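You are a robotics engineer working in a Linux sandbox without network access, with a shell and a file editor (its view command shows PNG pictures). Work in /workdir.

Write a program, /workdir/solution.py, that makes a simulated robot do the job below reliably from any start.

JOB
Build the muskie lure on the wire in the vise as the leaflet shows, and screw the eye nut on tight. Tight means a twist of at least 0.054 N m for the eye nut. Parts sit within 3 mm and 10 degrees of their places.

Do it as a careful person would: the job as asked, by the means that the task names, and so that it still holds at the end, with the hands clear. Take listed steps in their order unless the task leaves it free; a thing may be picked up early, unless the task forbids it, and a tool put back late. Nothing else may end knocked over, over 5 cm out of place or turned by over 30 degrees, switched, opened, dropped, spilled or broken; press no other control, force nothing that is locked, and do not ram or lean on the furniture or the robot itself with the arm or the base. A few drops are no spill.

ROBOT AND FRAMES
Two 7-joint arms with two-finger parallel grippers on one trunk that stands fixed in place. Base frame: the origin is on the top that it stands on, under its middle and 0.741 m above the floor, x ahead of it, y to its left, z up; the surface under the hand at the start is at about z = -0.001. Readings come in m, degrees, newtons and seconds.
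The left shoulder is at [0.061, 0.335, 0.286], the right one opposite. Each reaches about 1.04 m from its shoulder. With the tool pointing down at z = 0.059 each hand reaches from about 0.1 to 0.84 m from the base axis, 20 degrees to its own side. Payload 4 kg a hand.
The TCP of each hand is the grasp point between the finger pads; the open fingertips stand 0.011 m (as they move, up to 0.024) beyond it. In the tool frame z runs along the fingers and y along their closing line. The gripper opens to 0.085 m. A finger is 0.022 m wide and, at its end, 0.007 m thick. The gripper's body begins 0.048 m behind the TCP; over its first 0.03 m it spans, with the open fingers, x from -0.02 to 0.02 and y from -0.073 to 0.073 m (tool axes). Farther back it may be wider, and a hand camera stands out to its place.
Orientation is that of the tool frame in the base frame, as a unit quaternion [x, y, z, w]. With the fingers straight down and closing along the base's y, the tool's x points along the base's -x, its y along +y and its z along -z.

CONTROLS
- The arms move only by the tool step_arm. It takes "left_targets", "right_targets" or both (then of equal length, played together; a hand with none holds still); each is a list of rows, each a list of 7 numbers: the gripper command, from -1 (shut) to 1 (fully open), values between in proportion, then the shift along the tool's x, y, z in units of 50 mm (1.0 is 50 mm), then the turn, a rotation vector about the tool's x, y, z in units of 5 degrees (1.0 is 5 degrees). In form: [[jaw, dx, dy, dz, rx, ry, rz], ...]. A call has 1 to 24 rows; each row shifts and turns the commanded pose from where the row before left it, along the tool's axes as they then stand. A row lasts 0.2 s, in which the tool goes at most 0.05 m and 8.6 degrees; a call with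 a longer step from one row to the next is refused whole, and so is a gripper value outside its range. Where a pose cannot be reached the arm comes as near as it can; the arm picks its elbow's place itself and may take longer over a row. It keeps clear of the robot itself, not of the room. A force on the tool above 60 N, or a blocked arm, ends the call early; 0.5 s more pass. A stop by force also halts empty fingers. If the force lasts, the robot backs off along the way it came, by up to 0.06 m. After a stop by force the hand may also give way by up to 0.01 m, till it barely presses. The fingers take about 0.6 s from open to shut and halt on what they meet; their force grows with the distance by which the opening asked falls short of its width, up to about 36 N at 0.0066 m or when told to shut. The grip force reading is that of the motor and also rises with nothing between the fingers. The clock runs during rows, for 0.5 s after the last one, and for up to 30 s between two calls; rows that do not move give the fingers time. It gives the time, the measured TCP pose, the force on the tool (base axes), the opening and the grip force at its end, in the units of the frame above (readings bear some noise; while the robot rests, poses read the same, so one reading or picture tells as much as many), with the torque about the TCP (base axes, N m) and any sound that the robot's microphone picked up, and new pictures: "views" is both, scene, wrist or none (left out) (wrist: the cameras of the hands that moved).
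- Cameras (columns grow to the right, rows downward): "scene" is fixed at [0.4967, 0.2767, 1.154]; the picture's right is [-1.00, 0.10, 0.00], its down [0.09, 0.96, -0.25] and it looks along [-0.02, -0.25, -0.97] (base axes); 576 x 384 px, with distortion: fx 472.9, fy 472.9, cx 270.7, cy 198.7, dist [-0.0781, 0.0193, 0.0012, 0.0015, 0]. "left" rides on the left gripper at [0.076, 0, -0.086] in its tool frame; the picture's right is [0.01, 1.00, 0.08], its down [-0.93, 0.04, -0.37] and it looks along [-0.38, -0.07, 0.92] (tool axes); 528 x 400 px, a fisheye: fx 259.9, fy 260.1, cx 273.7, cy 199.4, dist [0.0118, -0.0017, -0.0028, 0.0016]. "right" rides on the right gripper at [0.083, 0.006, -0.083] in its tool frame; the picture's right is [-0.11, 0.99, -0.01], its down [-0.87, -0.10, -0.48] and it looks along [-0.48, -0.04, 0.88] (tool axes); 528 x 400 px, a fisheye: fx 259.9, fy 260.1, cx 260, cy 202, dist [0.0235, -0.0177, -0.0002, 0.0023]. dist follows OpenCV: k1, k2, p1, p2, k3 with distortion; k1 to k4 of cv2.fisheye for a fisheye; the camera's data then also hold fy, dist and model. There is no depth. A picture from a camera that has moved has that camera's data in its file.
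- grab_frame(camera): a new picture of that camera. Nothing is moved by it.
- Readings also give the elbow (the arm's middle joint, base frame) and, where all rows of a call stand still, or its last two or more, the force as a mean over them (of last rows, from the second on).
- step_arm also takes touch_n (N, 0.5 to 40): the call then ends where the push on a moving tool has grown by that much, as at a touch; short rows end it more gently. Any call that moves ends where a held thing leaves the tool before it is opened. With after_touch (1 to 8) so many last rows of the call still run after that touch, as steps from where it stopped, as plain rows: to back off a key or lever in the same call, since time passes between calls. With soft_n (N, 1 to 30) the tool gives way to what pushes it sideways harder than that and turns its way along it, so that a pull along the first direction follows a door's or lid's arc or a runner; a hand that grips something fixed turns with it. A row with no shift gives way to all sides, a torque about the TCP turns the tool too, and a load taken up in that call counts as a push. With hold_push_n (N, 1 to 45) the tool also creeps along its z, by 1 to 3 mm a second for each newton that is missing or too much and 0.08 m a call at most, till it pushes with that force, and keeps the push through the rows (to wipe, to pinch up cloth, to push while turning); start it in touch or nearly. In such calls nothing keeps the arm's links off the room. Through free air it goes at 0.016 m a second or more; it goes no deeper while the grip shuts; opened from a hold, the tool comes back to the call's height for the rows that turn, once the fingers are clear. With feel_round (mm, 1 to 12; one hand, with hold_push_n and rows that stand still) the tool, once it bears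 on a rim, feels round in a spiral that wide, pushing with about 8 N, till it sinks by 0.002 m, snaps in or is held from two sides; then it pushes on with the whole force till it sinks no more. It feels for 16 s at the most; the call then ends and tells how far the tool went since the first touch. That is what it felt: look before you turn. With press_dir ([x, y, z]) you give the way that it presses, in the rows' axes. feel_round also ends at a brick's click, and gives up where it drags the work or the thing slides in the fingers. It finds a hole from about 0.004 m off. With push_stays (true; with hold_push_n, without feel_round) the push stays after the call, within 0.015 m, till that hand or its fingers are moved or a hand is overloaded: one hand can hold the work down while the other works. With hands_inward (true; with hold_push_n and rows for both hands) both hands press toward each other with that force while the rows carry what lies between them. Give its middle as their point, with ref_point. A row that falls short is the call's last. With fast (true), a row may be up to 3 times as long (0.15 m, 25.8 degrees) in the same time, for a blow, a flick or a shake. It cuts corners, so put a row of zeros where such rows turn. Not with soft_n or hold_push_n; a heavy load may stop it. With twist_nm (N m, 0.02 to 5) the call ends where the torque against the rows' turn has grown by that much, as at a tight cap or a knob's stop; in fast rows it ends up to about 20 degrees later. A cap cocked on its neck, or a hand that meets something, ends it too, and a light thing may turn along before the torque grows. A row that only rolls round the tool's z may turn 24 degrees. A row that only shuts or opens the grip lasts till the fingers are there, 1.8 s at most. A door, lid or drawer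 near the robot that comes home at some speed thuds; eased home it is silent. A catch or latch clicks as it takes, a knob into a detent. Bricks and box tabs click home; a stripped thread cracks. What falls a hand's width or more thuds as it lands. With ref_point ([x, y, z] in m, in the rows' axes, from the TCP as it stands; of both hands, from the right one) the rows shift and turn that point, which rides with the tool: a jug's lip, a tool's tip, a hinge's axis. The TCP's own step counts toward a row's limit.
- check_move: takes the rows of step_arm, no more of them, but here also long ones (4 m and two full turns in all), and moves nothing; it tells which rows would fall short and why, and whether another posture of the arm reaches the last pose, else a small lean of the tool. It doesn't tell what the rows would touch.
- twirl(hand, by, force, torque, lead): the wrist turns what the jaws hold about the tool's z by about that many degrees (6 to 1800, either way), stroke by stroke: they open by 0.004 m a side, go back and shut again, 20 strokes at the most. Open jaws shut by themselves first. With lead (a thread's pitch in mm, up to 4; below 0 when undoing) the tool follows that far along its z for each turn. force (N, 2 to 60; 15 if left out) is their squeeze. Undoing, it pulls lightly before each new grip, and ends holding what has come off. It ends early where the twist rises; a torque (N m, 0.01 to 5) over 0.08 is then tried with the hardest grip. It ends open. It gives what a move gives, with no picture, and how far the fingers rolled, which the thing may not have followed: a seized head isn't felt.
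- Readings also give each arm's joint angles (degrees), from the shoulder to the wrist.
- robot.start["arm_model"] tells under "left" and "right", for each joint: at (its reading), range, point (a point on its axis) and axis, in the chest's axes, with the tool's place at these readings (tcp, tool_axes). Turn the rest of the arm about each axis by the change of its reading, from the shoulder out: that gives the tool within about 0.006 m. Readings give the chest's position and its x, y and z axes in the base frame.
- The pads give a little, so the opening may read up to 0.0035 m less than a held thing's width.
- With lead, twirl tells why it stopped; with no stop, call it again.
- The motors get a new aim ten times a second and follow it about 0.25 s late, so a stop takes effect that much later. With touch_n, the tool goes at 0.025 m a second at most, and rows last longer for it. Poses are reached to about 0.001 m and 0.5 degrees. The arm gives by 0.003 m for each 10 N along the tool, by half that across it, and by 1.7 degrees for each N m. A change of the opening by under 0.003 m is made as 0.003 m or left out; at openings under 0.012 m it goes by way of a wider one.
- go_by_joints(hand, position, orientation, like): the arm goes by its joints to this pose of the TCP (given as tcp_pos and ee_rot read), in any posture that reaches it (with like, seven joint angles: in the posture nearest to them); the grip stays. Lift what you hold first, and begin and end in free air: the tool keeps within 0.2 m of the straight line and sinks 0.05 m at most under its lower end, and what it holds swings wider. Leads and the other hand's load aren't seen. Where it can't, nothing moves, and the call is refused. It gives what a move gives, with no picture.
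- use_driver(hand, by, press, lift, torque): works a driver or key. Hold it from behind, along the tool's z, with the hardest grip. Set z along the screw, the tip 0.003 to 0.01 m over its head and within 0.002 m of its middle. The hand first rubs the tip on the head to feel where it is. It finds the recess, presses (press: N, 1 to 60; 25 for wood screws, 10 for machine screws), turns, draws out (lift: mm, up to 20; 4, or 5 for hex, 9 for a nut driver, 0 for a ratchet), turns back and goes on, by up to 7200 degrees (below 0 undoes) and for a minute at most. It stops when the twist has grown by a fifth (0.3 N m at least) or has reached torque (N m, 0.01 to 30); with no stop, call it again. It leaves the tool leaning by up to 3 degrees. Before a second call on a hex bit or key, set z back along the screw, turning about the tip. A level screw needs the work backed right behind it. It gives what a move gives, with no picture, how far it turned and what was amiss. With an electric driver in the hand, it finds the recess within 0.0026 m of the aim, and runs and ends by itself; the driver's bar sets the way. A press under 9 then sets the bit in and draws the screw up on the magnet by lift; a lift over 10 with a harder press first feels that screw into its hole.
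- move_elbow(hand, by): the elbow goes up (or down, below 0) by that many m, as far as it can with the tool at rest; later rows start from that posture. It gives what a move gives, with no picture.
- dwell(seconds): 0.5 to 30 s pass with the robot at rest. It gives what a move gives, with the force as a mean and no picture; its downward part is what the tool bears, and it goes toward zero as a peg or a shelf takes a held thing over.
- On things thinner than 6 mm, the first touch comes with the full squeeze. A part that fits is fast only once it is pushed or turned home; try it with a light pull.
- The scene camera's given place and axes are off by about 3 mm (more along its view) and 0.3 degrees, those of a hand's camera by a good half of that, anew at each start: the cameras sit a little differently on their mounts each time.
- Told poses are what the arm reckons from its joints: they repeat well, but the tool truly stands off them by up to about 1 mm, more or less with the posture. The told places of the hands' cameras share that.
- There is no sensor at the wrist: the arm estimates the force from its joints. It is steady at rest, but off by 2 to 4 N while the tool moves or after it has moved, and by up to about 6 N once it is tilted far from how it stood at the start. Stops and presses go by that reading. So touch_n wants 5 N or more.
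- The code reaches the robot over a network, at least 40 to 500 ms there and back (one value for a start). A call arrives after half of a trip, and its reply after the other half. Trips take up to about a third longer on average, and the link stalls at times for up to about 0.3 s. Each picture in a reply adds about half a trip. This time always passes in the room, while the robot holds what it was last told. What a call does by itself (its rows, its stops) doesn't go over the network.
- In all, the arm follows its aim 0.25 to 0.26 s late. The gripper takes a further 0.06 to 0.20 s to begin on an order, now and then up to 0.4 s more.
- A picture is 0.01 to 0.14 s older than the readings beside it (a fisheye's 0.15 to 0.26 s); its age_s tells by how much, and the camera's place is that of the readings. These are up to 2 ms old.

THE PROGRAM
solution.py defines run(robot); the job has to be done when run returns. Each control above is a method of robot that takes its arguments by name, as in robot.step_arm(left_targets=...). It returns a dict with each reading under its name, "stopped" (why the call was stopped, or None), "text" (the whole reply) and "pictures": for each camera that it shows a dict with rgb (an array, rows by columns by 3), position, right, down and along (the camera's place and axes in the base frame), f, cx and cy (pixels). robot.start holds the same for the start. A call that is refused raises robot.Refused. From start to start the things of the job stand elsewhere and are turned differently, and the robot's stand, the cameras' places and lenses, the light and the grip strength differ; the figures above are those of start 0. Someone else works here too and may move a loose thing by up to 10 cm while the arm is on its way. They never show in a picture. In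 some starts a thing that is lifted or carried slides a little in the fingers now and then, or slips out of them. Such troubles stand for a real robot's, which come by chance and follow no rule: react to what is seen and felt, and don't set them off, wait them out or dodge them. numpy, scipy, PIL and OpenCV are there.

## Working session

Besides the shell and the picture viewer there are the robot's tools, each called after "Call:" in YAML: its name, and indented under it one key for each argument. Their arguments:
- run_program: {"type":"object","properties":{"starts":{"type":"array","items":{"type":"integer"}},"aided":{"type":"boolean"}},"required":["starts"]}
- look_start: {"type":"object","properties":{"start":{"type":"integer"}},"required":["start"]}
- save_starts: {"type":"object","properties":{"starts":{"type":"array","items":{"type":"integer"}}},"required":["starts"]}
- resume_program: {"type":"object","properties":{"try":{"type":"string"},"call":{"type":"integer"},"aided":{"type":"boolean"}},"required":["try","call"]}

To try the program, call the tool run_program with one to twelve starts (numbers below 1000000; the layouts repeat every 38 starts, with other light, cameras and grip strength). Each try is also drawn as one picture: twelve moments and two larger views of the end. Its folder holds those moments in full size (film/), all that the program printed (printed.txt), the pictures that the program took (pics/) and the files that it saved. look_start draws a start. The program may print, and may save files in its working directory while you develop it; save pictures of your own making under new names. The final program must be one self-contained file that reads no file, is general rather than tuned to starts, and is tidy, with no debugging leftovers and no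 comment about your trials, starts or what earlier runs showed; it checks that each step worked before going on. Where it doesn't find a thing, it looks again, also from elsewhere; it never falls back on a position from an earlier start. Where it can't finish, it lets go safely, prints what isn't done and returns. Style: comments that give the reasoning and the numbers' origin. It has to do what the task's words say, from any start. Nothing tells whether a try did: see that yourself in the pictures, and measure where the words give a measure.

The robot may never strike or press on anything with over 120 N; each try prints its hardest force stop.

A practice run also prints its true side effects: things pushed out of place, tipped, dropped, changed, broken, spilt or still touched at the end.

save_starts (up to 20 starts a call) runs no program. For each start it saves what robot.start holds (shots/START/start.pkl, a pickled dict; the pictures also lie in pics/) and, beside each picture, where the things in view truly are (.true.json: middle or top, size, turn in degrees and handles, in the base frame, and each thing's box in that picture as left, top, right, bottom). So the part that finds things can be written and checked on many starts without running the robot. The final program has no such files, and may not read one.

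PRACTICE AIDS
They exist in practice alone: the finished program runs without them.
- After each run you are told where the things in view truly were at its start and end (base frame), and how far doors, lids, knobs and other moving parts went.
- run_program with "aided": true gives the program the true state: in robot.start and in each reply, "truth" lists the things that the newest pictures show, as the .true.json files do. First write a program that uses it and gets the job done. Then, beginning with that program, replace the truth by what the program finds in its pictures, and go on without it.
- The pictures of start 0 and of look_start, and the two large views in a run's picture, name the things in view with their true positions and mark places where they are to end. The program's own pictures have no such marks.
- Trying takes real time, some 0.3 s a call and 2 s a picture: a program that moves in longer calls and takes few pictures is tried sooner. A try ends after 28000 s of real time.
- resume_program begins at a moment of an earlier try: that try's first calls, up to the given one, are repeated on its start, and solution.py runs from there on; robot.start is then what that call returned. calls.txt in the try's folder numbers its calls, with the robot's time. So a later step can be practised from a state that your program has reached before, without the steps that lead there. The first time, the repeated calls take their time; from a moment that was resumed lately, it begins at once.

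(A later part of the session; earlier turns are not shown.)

```bash
cd /workdir; ls; ls src dev; wc -l src/*
```

```text
dev
pics
runs
shots
solution.py
src
start0
view
dev:
a1.py
a2.py
a3.py
a4.py
a5.py
a6.py
aid.py
base0.py
benches.pkl
build.sh
cam.py
e1.py
e2.py
e3.py
e4.py
e5.py
e6.py
e7.py
e8.py
f2.py
fake.py
grid.py
kin.py
last.sh
lib.py
mont.py
orth.py
t2.py
t3.py
truth.py

src:
1_geometry.py
2_things.py
3_vision.py
4_bench.py
6_arm.py
7_job.py
  194 src/1_geometry.py
   86 src/2_things.py
  202 src/3_vision.py
  123 src/4_bench.py
  205 src/6_arm.py
  290 src/7_job.py
 1100 total
```

```bash
cd /workdir; cat src/1_geometry.py src/2_things.py
```

```text
"""Build the muskie lure on the wire in the vise and screw the eye nut on tight."""
import itertools
from dataclasses import dataclass
from functools import cached_property

import cv2
import numpy as np
from numpy.linalg import inv, norm
from scipy.spatial.transform import Rotation

MM = 0.001
UP = np.array([0.0, 0.0, 1.0])


class Trouble(Exception):
    """A step did not work; the message says what was seen or felt."""


# ---------------------------------------------------------------- geometry
# Poses are 4 x 4 matrices, lengths are metres and angles degrees.

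def frame(place=(0, 0, 0), axes=np.eye(3)):
    pose = np.eye(4)
    pose[:3, :3], pose[:3, 3] = axes, place
    return pose


def shift(x=0.0, y=0.0, z=0.0):
    return frame((x, y, z))


def turn(axis, degrees):
    """A turn about "x", "y" or "z"; an array of angles gives a stack of poses."""
    i, j = {"x": (1, 2), "y": (2, 0), "z": (0, 1)}[axis]
    cos, sin = np.cos(np.radians(degrees)), np.sin(np.radians(degrees))
    pose = np.zeros(np.shape(degrees) + (4, 4)) + np.eye(4)
    pose[..., i, i], pose[..., j, j], pose[..., j, i], pose[..., i, j] = cos, cos, sin, -sin
    return pose


def apply(pose, points):
    return np.asarray(points) @ pose[:3, :3].T + pose[:3, 3]


def unit(vectors):
    return vectors / (norm(vectors, axis=-1, keepdims=True) + 1e-12)


def turn_between(first, second):
    """Rotation vector in degrees from one pose to another, in the first one's axes."""
    return Rotation.from_matrix(first[:3, :3].T @ second[:3, :3]).as_rotvec(degrees=True)


def bearing(vector):
    return np.degrees(np.arctan2(vector[1], vector[0]))


def lean_of(pose):
    return np.degrees(np.arccos(np.clip(pose[2, 2], -1, 1)))


def pointing(heading, tilt):
    """Tool axes with a level closing line: the camera is on the side of `heading`, and
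    the fingers swing from straight down towards that side by `tilt`."""
    return turn("z", heading) @ turn("x", 180) @ turn("y", tilt)


def box(x, y, z):
    """The matrix that maps the cube [-1, 1]^3 onto a box. Each span is in millimetres,
    either (from, to) or a half width."""
    spans = MM * np.array([(-s, s) if np.isscalar(s) else s for s in (x, y, z)], float)
    return frame(spans.mean(axis=1), np.diag(np.ptp(spans, axis=1) / 2))


def beam(start, end, half_width):
    """A box of square section from one point to another."""
    along = np.subtract(end, start)
    across = unit(np.cross(along, (0.01, 0, 1)))
    axes = [half_width * across, half_width * np.cross(unit(along), across), along / 2]
    return frame(np.add(start, end) / 2, np.transpose(axes))


def grown(boxes, margin):
    boxes = np.array(boxes)
    boxes[..., :3, :3] *= 1 + margin / norm(boxes[..., :3, :3], axis=-2, keepdims=True)
    return boxes


def corners(one_box):
    return apply(one_box, list(itertools.product((-1, 1), repeat=3)))


def gap(first, second):
    """Least clearance between two sets of boxes by the separating axis test: never more
    than the true distance, and negative where they overlap."""
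    edges_a, edges_b = first[:, :3, :3].swapaxes(1, 2), second[:, :3, :3].swapaxes(1, 2)
    apart = first[:, None, :3, 3] - second[None, :, :3, 3]
    # A ball round each first box rules most pairs out cheaply; gaps over 5 cm never matter.
    outside = abs(np.einsum("abk,bjk->abj", apart, unit(edges_b))) - norm(edges_b, axis=-1)
    rough = norm(np.maximum(outside, 0), axis=-1) - norm(edges_a, axis=(1, 2))[:, None]
    i, j = np.nonzero(rough < 0.05)
    a, b = edges_a[i], edges_b[j]
    crossed = np.cross(unit(a)[:, :, None], unit(b)[:, None]).reshape(-1, 9, 3) + 1e-7
    axes = unit(np.concatenate([a, b, crossed], axis=1))
    reach = abs(axes @ np.concatenate([a, b], axis=1).swapaxes(1, 2)).sum(axis=-1)
    return (abs(axes @ apart[i, j, :, None])[..., 0] - reach).max(axis=-1).min(initial=0.05)


# ---------------------------------------------------------------- the robot's shape
# The chain of robot.start["arm_model"] in closed form: the joints turn alternately about
# z and y, and the two arms mirror each other.
SIDE = {"left": 1, "right": -1}
JOINT_SIGNS = {"left": np.array([-1, 1, 1, 1, 1, 1, 1]), "right": np.array([1, 1, -1, 1, -1, 1, -1])}
JOINT_LOW = np.array([-175, -126, -175, 2, -175, -117, -175])
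JOINT_HIGH = np.array([175, 126, 175, 145, 175, 117, 175])
SHOULDER = {hand: np.array([0.06, 0.33 * side, 0.2859]) for hand, side in SIDE.items()}
UPPER_ARM, FOREARM, WRIST_TO_TCP = 0.42076, 0.31436, 0.3096
SHOULDER_OFFSET, ELBOW_OFFSET = 0.01175, 0.01275


def forward(hand, joints):
    """The tool's pose and the places of the elbow and the wrist."""
    q, side = joints * JOINT_SIGNS[hand], SIDE[hand]
    about_z, about_y = turn("z", q + [0, 0, 0, 0, 0, 0, 180]), turn("y", q)
    elbow = (frame(SHOULDER[hand]) @ about_z[0] @ about_y[1]
             @ shift(0, side * SHOULDER_OFFSET, UPPER_ARM) @ about_z[2])
    wrist = elbow @ about_y[3] @ shift(0, -side * ELBOW_OFFSET, FOREARM)
    tool = wrist @ about_z[4] @ about_y[5] @ about_z[6] @ shift(z=WRIST_TO_TCP)
    return tool, elbow[:3, 3], wrist[:3, 3]


def postures(hand, tool, swivels=(0, 15, -15, 35, -35, 60, -60)):
    """Joint angles that reach a pose, one row for each swivel of the upper arm away from
    the wrist's bearing and each bend of the wrist; rows out of reach hold NaN."""
    side = SIDE[hand]
    wrist = apply(tool, (0, 0, -WRIST_TO_TCP)) - SHOULDER[hand]
    q1 = bearing(wrist) + np.repeat(swivels, 2)
    bend = np.tile((1, -1), len(swivels))
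    v = wrist @ turn("z", q1)[:, :3, :3] - (0, side * SHOULDER_OFFSET, 0)
    square = (v ** 2).sum(axis=1) + UPPER_ARM ** 2 - FOREARM ** 2 - ELBOW_OFFSET ** 2
    with np.errstate(invalid="ignore"):
        q2 = np.degrees(np.arctan2(v[:, 0], v[:, 2])
                        - np.arccos(square / (2 * UPPER_ARM * np.hypot(v[:, 0], v[:, 2]))))
        u = np.einsum("ni,nij->nj", v, turn("y", q2)[:, :3, :3]) - (0, 0, UPPER_ARM)
        q4 = np.degrees(np.arccos(u[:, 2] / FOREARM))
    q3 = np.degrees(np.arctan2(u[:, 1], u[:, 0])
                    + np.arctan2(side * ELBOW_OFFSET, FOREARM * np.sin(np.radians(q4))))
    m = (turn("z", q1) @ turn("y", q2) @ turn("z", q3) @ turn("y", q4)).swapaxes(1, 2) @ tool
    q5 = np.degrees(np.arctan2(bend * m[:, 1, 2], bend * m[:, 0, 2]))
    q6 = bend * np.degrees(np.arccos(np.clip(m[:, 2, 2], -1, 1)))
    q7 = np.degrees(np.arctan2(bend * m[:, 2, 1], -bend * m[:, 2, 0])) - 180
    return (np.stack([q1, q2, q3, q4, q5, q6, q7], axis=1) * JOINT_SIGNS[hand] + 180) % 360 - 180


def joint_room(joints):
    """Degrees to the nearest joint limit or to a straight wrist, where rows follow badly."""
    room = np.minimum(joints - JOINT_LOW, JOINT_HIGH - joints).min(axis=-1)
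    return np.nan_to_num(np.minimum(room, abs(joints[..., 5]) - 5), nan=-180)


def fingertip(opening):
    """How far the tips stand beyond the TCP: the linkage's arc from 11 mm open to 24 mm shut."""
    return 0.024 - 10 * (opening / 2 - 0.0063) ** 2


def finger_boxes(opening):
    """Two pads, then their backs, joints and knuckles, in the tool frame."""
    y, z = opening / 2 / MM, fingertip(opening) / MM
    finger = [box(11, (y, y + 7.5), (z - 37.5, z)),
              box(8, (y + 7, y + 14), (z - 40, z - 8)),
              box(20, (y + 1, y + 33), (z - 62, z - 38)),
              box(20, (6, 56 + 0.4 * y), (-78, z - 55))]
    return np.array([mirror @ piece for piece in finger for mirror in turn("z", [0, 180])])


# Palm, neck, body, plug, camera, its bracket and the wrist module, as the hands see each other.
HAND_BOXES = np.array([box(20, 40, (-78, -48)), box(32, 40, (-100, -78)), box(38, 38, (-310, -100)),
                       box((-58, -30), 18, (-120, -81)), box((62, 104), 22, (-120, -76)),
                       box((36, 90), 20, (-137, -116)), box((0, 80), 46, (-172, -137))])
# The trunk's foot, bracket, pole and head, which the cameras show between the arms.
TRUNK_BOXES = np.array([box(52, 52, (0, 100)), box((-120, 72), 40, (100, 125)),
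                        beam((0, 0, 0.11), (-0.2, 0, 0.99), 0.025), box((-280, -50), 130, (620, 950))])
COLUMN_BOXES = {hand: np.array([shift(*place[:2]) @ box(50, 50, (0, 350)),
                                shift(*place[:2]) @ box(62, 62, (-10, 8))])
                for hand, place in SHOULDER.items()}


def link_boxes(hand, elbow, wrist):
    """Upper arm and forearm: tubes of 46 mm radius and a little play."""
    upper, fore = unit(elbow - SHOULDER[hand]), unit(wrist - elbow)
    return np.array([beam(SHOULDER[hand] + 0.12 * upper, elbow + 0.05 * upper, 0.052),
                     beam(elbow - 0.03 * fore, wrist + 0.045 * fore, 0.052)])


# ---------------------------------------------------------------- the things' shapes
# Millimetres at nominal size, read off rectified close-ups. A shape is a list of groups of
# like colour; a group is a list of convex pieces, and a piece is a cloud of points.

def lathe(*profile):
    """Points of a body turned about z, from (radius, height) pairs."""
    around = np.radians(np.arange(0, 360, 15))
    return MM * np.array([(r * np.cos(a), r * np.sin(a), z) for r, z in profile for a in around])


SEAT_HEIGHT, WIRE_HEIGHT, WIRE_RADIUS = 42, 209, 1.5
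VISE_BOXES = np.array([box(35, 30, (0, 10)), box(57, 12, (0, 7)),       # foot and bolted tabs
                       box(14, 12, (0, 31)), box(8, 33, (0, 28)),       # jaws and clamp screw
                       box(9, 7, (0, SEAT_HEIGHT))])                    # the wire's eye and stop
WIRE_BOX = box(WIRE_RADIUS, WIRE_RADIUS, (0, WIRE_HEIGHT))
VISE_SHAPE = [[corners(VISE_BOXES[0]), corners(box(57, 12, (0, 4)))],
              [lathe((6.5, SEAT_HEIGHT - 2), (6.5, SEAT_HEIGHT))]]
WIRE_SHAPE = [[lathe((WIRE_RADIUS, 100), (WIRE_RADIUS, WIRE_HEIGHT - 2), (0.6, WIRE_HEIGHT))]]
BOARD_BOX = box(85, 75, (0, 14))
# One peg is tall; a board's outline does not tell its ends apart, so both may be.
PEG_BOXES = np.array([shift(MM * x, MM * y) @ box(1.5, 1.5, (0, 43 if x * y < 0 else 22))
                      for x in (-45, 45) for y in (-40, 40)])
LEAFLET_BOX = turn("x", 60) @ box(207, (0, 300), 1)   # origin: middle of its lower edge
LEAFLET_STAND = box(190, (75, 195), (0, 130))
BOARD_SHAPE, LEAFLET_SHAPE = [[corners(BOARD_BOX)]], [[corners(LEAFLET_BOX)]]


@dataclass(eq=False)
class Kind:
    """A kind of part. Its origin is the lower mouth of its bore, and z runs up the wire."""
    name: str
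    shape: list
    width: float        # between the pads
    waist: float        # height at which the pads take it
    rests: list         # ways in which it can lie, as turns about y from upright
    is_round: bool      # if not, the pads have to close along its y
    best_tilt: float    # of the tool, with the part upright

    @cached_property
    def points(self):
        return np.vstack(self.shape[0])

    @cached_property
    def height(self):
        return self.points[:, 2].max()

    @cached_property
    def hull(self):
        return box(*np.transpose([self.points.min(axis=0), self.points.max(axis=0)]) / MM)


@dataclass(eq=False)
class Part:
    kind: Kind
    pose: np.ndarray


def bead(radius, height):
    return [[lathe(*((radius * (1 - 0.24 * t * t), height * (1 + t) / 2) for t in np.linspace(-1, 1, 5)))]]


def propeller(reach, breadth):
    """A hub and two flat oval blades, pitched against each other."""
    oval = lathe((1, -0.4), (1, 0.4)) * ((reach - 4) / 2, breadth / 2, 1)
    blade = shift(MM * (reach + 4) / 2, 0, 6 * MM) @ turn("x", 25)
    return [[lathe((6, 0), (6, 12)), apply(blade, oval), apply(turn("z", 180) @ blade, oval)]]


EYE = shift(z=21 * MM) @ turn("y", 90)
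# At 30 degrees of tilt the wire passes between the palm and the camera, so a part can be led
# down it, and the camera looks into the bore. The tall body shows its foot only to an upright
# tool. The nut lies flat, and the quarter turn is shared between taking it and setting it on.
GREEN_BEAD = Kind("green bead", bead(8.4, 14), 16.8, 7, [0, 90], True, 30)
BRASS_BEAD = Kind("brass bead", bead(7.3, 11), 14.6, 5.5, [0, 90], True, 30)
COPPER_PROPELLER = Kind("copper propeller", propeller(26, 14), 12, 6, [0], False, 30)
STEEL_PROPELLER = Kind("steel propeller", propeller(38, 18), 12, 6, [0], False, 30)
BODY = Kind("spotted body", [[lathe((6, 0), (9.5, 15), (12.8, 35), (14.7, 55), (15, 70))]],
            30, 62, [0, 83], True, 0)
HEAD = Kind("red head", [[lathe((15, 0), (14.8, 7), (13, 16), (10, 24), (6, 30))]],
            30, 6, [0, 104], True, 15)
NUT = Kind("eye nut", [[lathe((7, 0), (7, 11)), apply(EYE, lathe((11, -2), (11, 2)))],
                       [apply(EYE, lathe((4.8, -0.1), (4.8, 0.1)))]], 22, 21, [103], False, -65)
# The leaflet's steps 2 to 8, from the bottom up; step 9 is the nut.
LURE = [GREEN_BEAD, COPPER_PROPELLER, BRASS_BEAD, BODY, BRASS_BEAD, HEAD, STEEL_PROPELLER]
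```

```bash
cd /workdir; cat src/3_vision.py src/4_bench.py
```

```text
# ---------------------------------------------------------------- pictures and outlines

def sample(image, pixels):
    """Interpolated values at pixel positions of any shape; zero outside the image."""
    flat = pixels.reshape(-1, pixels.shape[-2], 2).astype(np.float32)
    return cv2.remap(image, flat, None, cv2.INTER_LINEAR).reshape(pixels.shape[:-1] + image.shape[2:])


class View:
    """A hand camera's picture, with the pose and the opening of that hand."""

    def __init__(self, picture, tool, opening, mount_error):
        self.rgb = cv2.GaussianBlur(picture["rgb"].astype(np.float32), (0, 0), 0.7)
        self.tool, self.opening = tool, opening
        self.told = frame(picture["position"], np.transpose([picture[k] for k in ("right", "down", "along")]))
        self.correct(mount_error)
        self.focal = np.array([picture["f"], picture["fy"]])
        self.centre = np.array([picture["cx"], picture["cy"]])
        self.distortion = np.append(picture["dist"][::-1], 1)

    def correct(self, mount_error):
        """Put the camera where it truly sits; `mount_error` is a small move in the tool frame."""
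        camera = self.tool @ mount_error @ inv(self.tool) @ self.told
        self.eye, self.axes = camera[:3, 3], camera[:3, :3].T

    def local(self, points):
        return (points - self.eye) @ self.axes.T

    def project(self, points):
        """Pixels by OpenCV's fisheye model; what lies far off the axis ends outside the picture."""
        local = self.local(points)
        off_axis = np.minimum(np.arctan2(norm(local[..., :2], axis=-1), local[..., 2]), 1.4)
        radius = off_axis * np.polyval(self.distortion, off_axis ** 2)
        return unit(local[..., :2]) * radius[..., None] * self.focal + self.centre

    def cover(self, clouds):
        """Mask of the pixels behind convex clouds of points."""
        mask = np.zeros(self.rgb.shape[:2], np.uint8)
        for cloud in clouds:
            cv2.fillConvexPoly(mask, cv2.convexHull(self.project(cloud).round().astype(np.int32)), 1)
        return mask

    @cached_property
    def clear(self):
        """1 where the room shows: inside the lens's circle and not behind the fingers."""
        rows, columns = np.indices(self.rgb.shape[:2])
        in_lens = np.hypot(columns - self.centre[0], rows - self.centre[1]) < self.focal[0]
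        fingers = self.cover(corners(piece) for piece in self.tool @ finger_boxes(self.opening))
        shown = (in_lens & (fingers == 0)).astype(np.float32)
        return cv2.erode(shown, np.ones((5, 5)), borderType=cv2.BORDER_CONSTANT, borderValue=0)

    def sees(self, points):
        return sample(self.clear, self.project(points)) > 0.99

    def outline(self, shape, pose):
        """Visible points along the silhouette of each group of a shape, about 1.5 px apart,
        with their pixels and outward normals in the picture."""
        found = [np.empty((0, 6))]
        for group in shape:
            pieces = [apply(pose, piece) for piece in group]
            if min(self.local(piece)[:, 2].min() for piece in pieces) < 0.02:
                continue
            rims = [piece[cv2.convexHull(self.flat(piece), returnPoints=False)[:, 0]] for piece in pieces]
            for rim in rims:
                sides = np.roll(rim, -1, axis=0) - rim
                ends = np.cumsum(norm(self.flat(rim + sides) - self.flat(rim), axis=1))
                count = int(np.clip(ends[-1] / 1.5, 6, 150))
                at = np.interp((np.arange(count) + 0.5) / count * ends[-1],
                               np.append(0, ends), np.arange(len(rim) + 1))
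                side = at.astype(int)
                points = rim[side] + (at - side)[:, None] * sides[side]
                shown = self.sees(points)
                for other in rims:
                    if other is not rim:
                        shown &= ~self.within(points, other)
                found.append(np.hstack([points, unit(sides[side])])[shown])
        points, ahead = np.hsplit(np.vstack(found), 2)
        pixels = self.project(points)
        tangents = unit(self.project(points + 0.1 * MM * ahead) - pixels)
        return points, pixels, tangents[:, ::-1] * (1, -1)

    def flat(self, points):
        """Pixels of a pinhole camera, in which convex things stay convex."""
        local = self.local(points)
        return (local[:, :2] / local[:, 2:] * self.focal).astype(np.float32)

    def within(self, points, rim):
        rim = self.flat(rim)
        sides, offsets = np.roll(rim, -1, axis=0) - rim, self.flat(points)[:, None] - rim
        return (sides[:, 0] * offsets[..., 1] > sides[:, 1] * offsets[..., 0]).all(axis=1)

    def nearest_edges(self, pixels, normals, reach):
        """For each outline point: how many pixels outward the likeliest edge lies, and
        how distinct it is (0 to 1)."""
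        steps = np.arange(-reach - 1.5, reach + 1.6, 0.5)
        line = pixels[:, None] + steps[:, None] * normals[:, None]
        beside = normals[:, None, ::-1] * (1, -1)
        colours = sum(sample(self.rgb, line + k * beside) for k in (-1, 0, 1)) / 3
        colours /= colours.mean(axis=1, keepdims=True) + DARK
        change = norm(colours[:, 4:] - colours[:, :-4], axis=-1)
        before, here, after = change[:, :-2], change[:, 1:-1], change[:, 2:]
        offsets = steps[3:-3] + 0.25 * (after - before) / np.maximum(2 * here - before - after, 1e-6)
        distinct = (here >= np.maximum(before, after)) * here ** 2 / (here ** 2 + FAINT ** 2)
        best = np.argmax(distinct * np.exp(-(steps[3:-3] / reach) ** 2), axis=1)
        return offsets[np.arange(len(best)), best], distinct[np.arange(len(best)), best]


DARK = 15       # grey levels added before ratios are taken, so that grain in the dark stays small
FAINT = 0.15    # relative change of colour over 2 px that wood grain and soft shadows stay under


def fit_outlines(sights_at, spread, reaches=(4, 3, 2, 2)):
    """Find the values for which the outlines of `sights_at(values)`, a list of (view, shape,
    pose), lie on edges. `spread` tells how far each value may be from 0, `reaches` how many
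    pixels each round searches. Also gives the share of the outlines that found an edge."""
    change, share, unknowns = np.zeros(len(spread)), 0.0, np.eye(len(spread))
    for reach in reaches:
        nudged = [sights_at((change + unknown / 100) * spread) for unknown in unknowns]
        rows = []
        for i, (view, shape, pose) in enumerate(sights_at(change * spread)):
            points, pixels, normals = view.outline(shape, pose)
            if len(points):
                own = apply(inv(pose), points)
                moves = view.project(np.array([apply(sights[i][2], own) for sights in nudged])) - pixels
                rows.append(np.column_stack([*(100 * (moves * normals).sum(axis=-1)),
                                             *view.nearest_edges(pixels, normals, reach)]))
        if not rows:
            return change * spread, 0.0
        rows = np.vstack(rows)
        slopes, offsets, distinct = rows[:, :-2], rows[:, -2], rows[:, -1]
        step = np.zeros(len(spread))
        for tolerance in (reach, reach / 2, reach / 3, reach / 3):   # edges of other things drop out
            weights = distinct / (1 + ((offsets - slopes @ step) / tolerance) ** 2) ** 2
            weights /= 4   # neighbouring points share their errors, so four count as one
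            step = np.linalg.solve(slopes.T * weights @ slopes + unknowns,
                                   slopes.T @ (weights * offsets) - change)
        change += step
        share = np.mean(distinct * np.exp(-(offsets - slopes @ step) ** 2 / 2))
    return change * spread, share


def moved(pose, by):
    """A pose shifted by by[:3] mm and turned on the spot by by[3:6] degrees, in base axes."""
    axes = Rotation.from_rotvec(by[3:6], degrees=True).as_matrix() @ pose[:3, :3]
    return frame(pose[:3, 3] + MM * np.asarray(by[:3]), axes)


def fit_pose(views, shape, pose, size, spread, reaches=(4, 3, 2, 2)):
    """Fit one thing; `spread` holds the six values of `moved` and per cent of size."""
    def sights_at(by):
        return [(view, shape, scaled(moved(pose, by), size * (1 + by[6] / 100))) for view in views]

    by, share = fit_outlines(sights_at, spread, reaches)
    return moved(pose, by), size * (1 + by[6] / 100), share


def scaled(pose, size):
    return pose @ np.diag([size, size, size, 1])


def sweep(views, mix, marks, middle, half_span, cell, yaws):
    """Slide an outline over the table at each yaw and score how much a mix of the log colours
    rises into it. `marks` are rows of (x, y, z, inward x, inward y). Each picture is projected
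    onto the marks' heights, so only what really lies at those heights agrees between views.
    Gives the grid of places, the best score at each and its yaw."""
    marks = np.array(marks, float)
    inner, pad = int(half_span / cell), int(norm(marks[:, :2], axis=1).max() / cell) + 1
    line = cell * np.arange(-inner - pad, inner + pad + 1)
    grid = np.stack(np.meshgrid(line, line, [0], indexing="ij"), axis=-1)[:, :, 0] + middle
    slopes = {}
    for height in set(marks[:, 2]):
        total, count = 0, 1
        for view in views:
            shade = cv2.GaussianBlur(np.log(view.rgb + DARK) @ np.float32(mix), (0, 0), cell / 0.005)
            plan = cv2.GaussianBlur(sample(shade, view.project(grid + height * UP)), (0, 0), 1)
            shown = cv2.erode(view.sees(grid + height * UP).astype(np.float32), np.ones((5, 5)))
            slope = np.array(np.gradient(plan))
            total, count = total + shown * slope / (norm(slope, axis=0) + FAINT / 2), count + shown
        slopes[height] = total / count
    scores = np.zeros((len(yaws), 2 * inner + 1, 2 * inner + 1), np.float32)
    for score, yaw in zip(scores, yaws):
        axes = turn("z", yaw)[:2, :2]
        for mark in marks:
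            i, j = pad + (axes @ mark[:2] / cell).round().astype(int)
            window = slopes[mark[2]][:, i:i + len(score), j:j + len(score)]
            inward = np.float32(axes @ mark[3:] / len(marks))
            score += inward[0] * window[0] + inward[1] * window[1]
    return grid[pad:-pad, pad:-pad], scores.max(axis=0), np.asarray(yaws)[scores.argmax(axis=0)]


def best_of(places, scores, yaws, allowed=True):
    at = np.unravel_index(np.argmax(scores * allowed), scores.shape)
    return frame(places[at]) @ turn("z", yaws[at]), scores[at]


def rectangle_marks(slab):
    """Marks for sweep along the rim of a box's top."""
    x, y, z = corners(slab).max(axis=0)
    return [mark for t in np.linspace(-0.85, 0.85, 8) for s in (-1, 1)
            for mark in ((s * x, t * y, z, -s, 0), (t * x, s * y, z, 0, -s))]


# ---------------------------------------------------------------- finding the fixed things

# Edges of an open pad that stand out against the room, in tool millimetres: the far side, the
# tip and its near corner. They are the pad's 22 x 7 mm, less its rounding.
PAD_EDGES = np.array([[(-10, 42.6, -24), (-10, 42.6, 5)], [(-6, 42.6, 11.2), (7, 42.6, 11.2)],
                      [(11, 44, 9), (11, 47.5, 9)], [(11, 49.6, 8), (11, 49.6, 3)]])


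def mount_shift(views):
    """How far a camera sits from its told place, from where it sees its own open fingers."""
    view = views[0]
    points, normals = [], []
    for side, edge in itertools.product((1, -1), PAD_EDGES):
        points.append(np.linspace(*(MM * edge * (1, side, 1)), 8))
        pixels = view.project(apply(view.tool, points[-1]))
        normals += [side * unit(pixels[-1] - pixels[0])[::-1] * (1, -1)] * 8
    points, normals = np.vstack(points), np.array(normals)
    still = np.median([each.rgb for each in views], axis=0)   # the room blurs away, the fingers stay
    axes = np.diag([1, 1, 2]) @ view.axes @ view.tool[:3, :3]   # the error is larger along the view
    best = np.zeros(3)
    for step, count, width in ((0.7, 10, 1.5), (0.25, 6, 1), (0.07, 5, 1)):
        tries = best + MM * step * (np.indices([2 * count + 1] * 3).reshape(3, -1).T - count) @ axes
        pixels = view.project(apply(view.tool, points - tries[:, None]))
        contrast = sample(still, pixels + width * normals) - sample(still, pixels - width * normals)
        best = tries[np.sqrt(norm(contrast, axis=-1)).mean(axis=1).argmax()]
    return frame(best)


class Bench:
    """Where the vise, the peg boards, the leaflet and the wall stand, from views from above."""

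    def __init__(self, views):
        self.size = 1.0
        self.find_vise(views)
        self.find_boards(views)
        self.find_leaflet(views)
        self.find_wall(views)

    def find_vise(self, views):
        """Its grey-blue foot has much less red than the wood, as have the arms' own feet."""
        marks = [(sx * x, sy * y, z, sx * nx, sy * ny) for sx in (-1, 1) for sy in (-1, 1)
                 for x, y, z, nx, ny in [(0.007, 0.03, 0.006, 0, -1), (0.018, 0.03, 0.006, 0, -1),
                                         (0.029, 0.03, 0.006, 0, -1), (0.035, 0.022, 0.006, -1, 0),
                                         (0.047, 0.012, 0.006, 0, -1), (0.057, 0.005, 0.006, -1, 0)]]
        places, scores, yaws = sweep(views, (-2, 0, 1), marks, (0.5, 0, -0.005), 0.55, 0.004, range(0, 180, 6))
        feet = np.array([(0, 0, 0), *SHOULDER.values()])
        off_robot = norm((places[:, :, None] - feet)[..., :2], axis=-1).min(axis=-1) > 0.1
        self.vise, self.score = best_of(places, scores, yaws, off_robot)
        self.vise, _, self.share = fit_pose(views, VISE_SHAPE, self.vise, 1.0, (4, 4, 5, 0, 0, 4, 5))

    def find_boards(self, views):
        """They are paler and yellower than the table and lie on either side of the vise."""
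        places, scores, yaws = sweep(views, (0, 2.5, -1.5), rectangle_marks(BOARD_BOX),
                                     self.vise[:3, 3], 0.36, 0.005, range(0, 180, 4))
        away = places - self.vise[:3, 3]
        beside = norm(away, axis=-1) > 0.12
        first, _ = best_of(places, scores, yaws, beside)
        second, self.bscore = best_of(places, scores, yaws, beside & (away @ (first - self.vise)[:3, 3] < 0))
        fits = [max((fit_pose(views, BOARD_SHAPE, board @ turn("z", yaw), 1.0, (5, 5, 0, 0, 0, 4, 4), (6, 4, 2))
                     for yaw in (0, 90)), key=lambda found: found[2]) for board in (first, second)]
        self.boards, sizes, self.bshare = zip(*fits)
        self.size = np.mean(sizes)

    def find_leaflet(self, views):
        """A white card, so bluer than all round it, that leans back from the vise."""
        found = []
        for size in (0.92, 0.96, 1.0, 1.04, 1.08):
            width, depth, height = size * corners(LEAFLET_BOX).max(axis=0)
            marks = [(t * width, k * depth, k * height, 0, 1 - 2 * k)
                     for t in np.linspace(-0.9, 0.9, 9) for k in (0, 1)]
            marks += 2 * [(s * width, k * depth, k * height, -s, 0) for s in (-1, 1) for k in (0.15, 0.5, 0.85)]
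            places, scores, yaws = sweep(views, (-1, 0, 1.6), marks, self.vise[:3, 3], 0.6, 0.008, range(0, 360, 3))
            away = places - self.vise[:3, 3]
            behind = away[..., 1] * np.cos(np.radians(yaws)) > away[..., 0] * np.sin(np.radians(yaws))
            found.append((*best_of(places, scores, yaws, behind), size))
        pose, self.lscore, size = max(found, key=lambda one: one[1])
        pose, size, self.lshare = fit_pose(views, LEAFLET_SHAPE, pose, size, (8, 8, 0, 0, 0, 2, 2), (5, 3, 2))
        self.leaflet = scaled(pose, size)

    def find_wall(self, views):
        """The table meets the darker wall behind the leaflet, roughly along the boards' line."""
        back = np.cross((self.boards[0] - self.boards[1])[:3, 3], UP)
        back = unit(back * (back @ self.leaflet[:3, 1]))
        marks = [(0, y, 0, -1, 0) for y in np.linspace(-0.7, 0.7, 60)]
        self.wall, self.wscore = best_of(*sweep(views, (0, 1, 0), marks, self.vise[:3, 3] + 0.57 * back, 0.05, 0.008,
                                                bearing(back) + np.arange(-24, 25)))

    def refine(self, views_by_hand):
        """Fit the vise, the boards and a small turn of each camera to all views together. The turn
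        is about the fingertips, where mount_shift has already put things right. Gives the turns."""
        shapes, rough = [VISE_SHAPE, BOARD_SHAPE, BOARD_SHAPE], [self.vise, *self.boards]

        def unpack(values):
            poses = [moved(pose, (x, y, values[0], 0, 0, yaw))
                     for pose, (x, y, yaw) in zip(rough, values[2:11].reshape(3, 3))]
            turns = [moved(np.eye(4), (0, 0, 0, *by)) for by in values[11:].reshape(2, 3)]
            return poses, self.size * (1 + values[1] / 100), dict(zip(views_by_hand, turns))

        def sights_at(values):
            poses, size, turns = unpack(values)
            return [(view, shape, view.tool @ turns[hand].T @ inv(view.tool) @ scaled(pose, size))
                    for hand, views in views_by_hand.items() for view in views
                    for shape, pose in zip(shapes, poses)]

        values, self.rshare = fit_outlines(sights_at, [4, 3] + [3, 3, 2] * 3 + [0.2] * 6, (4, 3, 2, 2, 2))
        (self.vise, *self.boards), self.size, turns = unpack(values)
        return turns

    @property
    def table(self):
        return self.vise[2, 3]

    def boxes(self):
        """All fixed obstacles, each grown by what its place may be off."""
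        vise, boards = scaled(self.vise, self.size), [scaled(board, self.size) for board in self.boards]
        return np.array([shift(z=self.table) @ box(2000, 2000, (-500, 0)),
                         *(vise @ VISE_BOXES), grown(vise @ WIRE_BOX, MM),
                         *(board @ BOARD_BOX for board in boards),
                         *(grown(board @ peg, MM) for board in boards for peg in PEG_BOXES),
                         *grown([self.leaflet @ LEAFLET_BOX, self.leaflet @ LEAFLET_STAND], 10 * MM),
                         self.wall @ box((-30, 500), 2000, 2000)])
```

```bash
cd /workdir; cat src/6_arm.py
```

```text
# ---------------------------------------------------------------- moving an arm
OPEN = 0.085
OVER_PARTS = 0.095   # the body, standing on a board, is the tallest loose thing


class Arm:
    """One arm. `job` holds the newest readings and knows what is in the way."""

    def __init__(self, job, hand):
        self.job, self.hand = job, hand
        self.jaw = 1.0
        self.mount_error = np.eye(4)
        self.camera = None    # pose of the camera in the tool frame
        self.held = None      # a Part, with its pose in the tool frame
        self.tip = None       # the wire's tip as this arm reckons it
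        self.parked = False

    def reading(self, name):
        return np.array(self.job.readings[f"{self.hand}_{name}"])

    @property
    def pose(self):
        return frame(self.reading("tcp_pos"), Rotation.from_quat(self.reading("ee_rot")).as_matrix())

    @property
    def joints(self):
        return self.reading("joint angles")

    @property
    def opening(self):
        return float(self.reading("opening"))

    def hand_boxes(self, opening):
        """The hand in the tool frame; all but the pads keeps 3 mm of extra room."""
        fingers = finger_boxes(opening)
        return np.vstack([fingers[:4], grown(fingers[4:], 1.5 * MM), grown(HAND_BOXES, 3 * MM)])

    def boxes(self):
        tool, elbow, wrist = forward(self.hand, self.joints)
        return np.vstack([tool @ self.hand_boxes(self.opening), link_boxes(self.hand, elbow, wrist)])

    # ---- straight moves

    def rows(self, goals, step=0.04):
        """Rows from the measured pose through `goals`. Starting from the measured pose makes up
        for whatever the last move fell short."""
        rows, start = [], self.pose
        for goal in goals:
            way, swing = (goal - start)[:3, 3], turn_between(start, goal)
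            count = int(max(norm(way) / step, norm(swing) / 8)) + 1
            for k in range(count):
                axes = start[:3, :3] @ Rotation.from_rotvec(swing * k / count, degrees=True).as_matrix()
                rows.append([self.jaw, *(way @ axes / count / 0.05).tolist(), *(swing / count / 5).tolist()])
            start = goal
        return rows

    def still(self, count):
        return [[self.jaw, 0, 0, 0, 0, 0, 0]] * count

    def play(self, rows, **options):
        """Gives the last reply. Only a guarded move may end early."""
        for first in range(0, len(rows), 24):
            reply = self.job.call("step_arm", **{f"{self.hand}_targets": rows[first:first + 24]}, **options)
            if reply["stopped"] and "touch_n" not in options:
                raise Trouble(f"the {self.hand} arm was stopped: {reply['stopped']}")
            if reply["stopped"]:
                break
        return reply

    def move(self, *goals, step=0.03):
        self.play(self.rows(goals, step))

    def feel_to(self, goal, step=0.004, newtons=7):
        """Move slowly; tells whether something was touched on the way."""
        return bool(self.play(self.rows([goal], step), touch_n=newtons)["stopped"])

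    def grip(self, opening):
        self.jaw = float(np.clip(2 * opening / OPEN - 1, -1, 1))
        self.play(self.still(2))

    def view(self, reply):
        return View(reply["pictures"][self.hand], self.pose, self.opening, self.mount_error)

    def look(self):
        """A picture is a quarter of a second old, so the hand rests first."""
        return self.view(self.play(self.still(2), views="wrist"))

    # ---- choosing postures

    def reach(self, poses, hand_boxes, obstacles):
        """How awkward it is to go through `poses` by straight moves, and the joint angles to begin
        with. The cost is infinite where the arm falls short or would touch something."""
        options = np.array([postures(self.hand, pose) for pose in poses])
        room = joint_room(options).min(axis=0)
        sweeps = np.nan_to_num(abs(np.diff(options, axis=0))).max(axis=(0, 2), initial=0)
        costs = np.maximum(25 - room, 0) / 8 + abs(options[0, :, 2]) / 25 + sweeps / 40
        usable = [k for k in np.argsort(costs) if room[k] > 5 and sweeps[k] < 60]
        clearance = np.inf
        tops = obstacles[:, 2, 3] + abs(obstacles[:, 2, :3]).sum(axis=1)
        for pose in poses[::-1] if usable else []:
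            hand = pose @ hand_boxes
            # What lies wholly under the hand, as the surface that it picks from, does not count.
            lowest = (hand[:, 2, 3] - abs(hand[:, 2, :3]).sum(axis=1)).min()
            clearance = min(clearance, gap(hand, obstacles[tops > lowest - 0.5 * MM]))
            if clearance < 0.5 * MM:
                return np.inf, None
        for k in usable:
            links = np.vstack([link_boxes(self.hand, *forward(self.hand, q)[1:]) for q in options[:, k]])
            if gap(links, obstacles[1:]) > 0.005:
                return costs[k] + 8 * np.exp(-clearance / 0.004), options[0, k]
        return np.inf, None

    def way_cost(self, joints, start=None):
        return abs(joints - (self.joints if start is None else start)).max() / 120

    def viewpoint(self, eye, target):
        """Cost and joint angles for looking from `eye` at `target`, over the fingers."""
        wanted = apply(frame(axes=self.camera[:3, :3]) @ turn("x", 8), UP)
        obstacles, best = self.job.obstacles(self, in_transit=True), (np.inf, None)
        for heading, tilt in itertools.product(range(0, 360, 20), range(-15, 76, 15)):
            tool = pointing(heading, tilt)
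            off = np.degrees(np.arccos(min(unit(target - eye) @ apply(tool, wanted), 1)))
            if off < 25:
                tool[:3, 3] = eye - apply(tool, self.camera[:3, 3])
                cost, joints = self.reach([tool], grown(self.hand_boxes(OPEN), 0.012), obstacles)
                if joints is not None and cost + off / 15 + self.way_cost(joints) < best[0]:
                    best = cost + off / 15 + self.way_cost(joints), joints
        return best

    # ---- long moves

    def route(self, goal):
        """Joint angles to pass on the way to `goal`, with straight legs in joint space."""
        start = self.joints
        obstacles = np.vstack([self.job.obstacles(self, in_transit=True), self.job.other(self).boxes()])
        hand = self.hand_boxes(self.opening)
        if self.held:
            hand = np.vstack([hand, [self.job.hull(self.held)]])

        def free(a, b):
            steps = np.linspace(a, b, int(abs(a - b).max() / 1.5) + 2)
            for joints in (*steps[4::8], *steps):
                tool, elbow, wrist = forward(self.hand, joints)
                # 2 cm of room, and less only while leaving or nearing an end
                wanted = MM * min(20, abs(joints - start).max() / 2 - 2, abs(joints - goal).max() / 2 - 2)
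                if (gap(tool @ hand, obstacles) < wanted
                        or gap(link_boxes(self.hand, elbow, wrist), obstacles[1:]) < min(slack, 0)):
                    return False
            return True

        slack = gap(self.boxes()[-2:], obstacles[1:]) - 2 * MM   # an arm may start close by the wall
        if free(start, goal):
            return [goal]
        # Try detours that raise the upper arm and the forearm: short ones first, then wilder ones.
        random = np.random.default_rng(0)
        for wild in (5, 15, 30, 50):
            shares = np.sort(random.random((150, 2, 1)) ** [[2], [0.5]], axis=1)
            vias = start + shares * (goal - start) + wild * random.normal(size=(150, 2, 7)) * (1, .3, .3, .5, 1, 1, 1)
            vias -= random.random((150, 1, 7)) * (0, 20, 0, 35, 0, 0, 0)
            routes = [[start, *pair, goal] for pair in np.clip(vias, JOINT_LOW + 8, JOINT_HIGH - 8)]
            for route in sorted(routes, key=lambda legs: norm(np.diff(legs, axis=0), axis=1).sum()):
                if all(free(a, b) for a, b in itertools.pairwise(route)):
                    return route[1:]
        raise Trouble(f"the {self.hand} arm finds no free way")

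    def travel(self, goal):
        """go_by_joints may stray on a long way, so it gets short pieces. Where it refuses one,
        rows trace the same path."""
        self.parked = False
        for a, b in itertools.pairwise([self.joints, *self.route(goal)]):
            stops = np.linspace(a, b, int(abs(a - b).max() / (35 if self.held else 50)) + 2)
            for last, joints in itertools.pairwise(stops):
                tool = forward(self.hand, joints)[0]
                try:
                    reply = self.job.call("go_by_joints", hand=self.hand, position=tool[:3, 3].tolist(),
                                          orientation=Rotation.from_matrix(tool[:3, :3]).as_quat().tolist(),
                                          like=joints.tolist())
                except self.job.robot.Refused:
                    self.move(*(forward(self.hand, q)[0] for q in np.linspace(last, joints, 9)[1:]))
                    continue
                if reply["stopped"]:
                    raise Trouble(f"the {self.hand} arm was stopped: {reply['stopped']}")

    def rise(self):
        """Straight up, till the hand and its load are over all loose things."""
        boxes = [*self.hand_boxes(self.opening), *([self.job.hull(self.held)] if self.held else [])]
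        lowest = min(corners(self.pose @ piece)[:, 2].min() for piece in boxes)
        lift = self.job.bench.table + OVER_PARTS + 0.02 - lowest
        if lift > 0.005:
            self.move(shift(z=lift) @ self.pose, step=0.02)

    def park(self):
        """Swing out of the other arm's way, as far as the wall allows."""
        if self.parked:
            return
        for outward in range(90, -40, -15):
            heading = outward * SIDE[self.hand]
            tool = shift(*SHOULDER[self.hand][:2], 0.43) @ pointing(heading, 0) @ shift(0.36)
            _, joints = self.reach([tool], grown(self.hand_boxes(OPEN), 0.03), self.job.obstacles(self))
            if joints is not None:
                self.travel(joints)
                break
        self.parked = True
```

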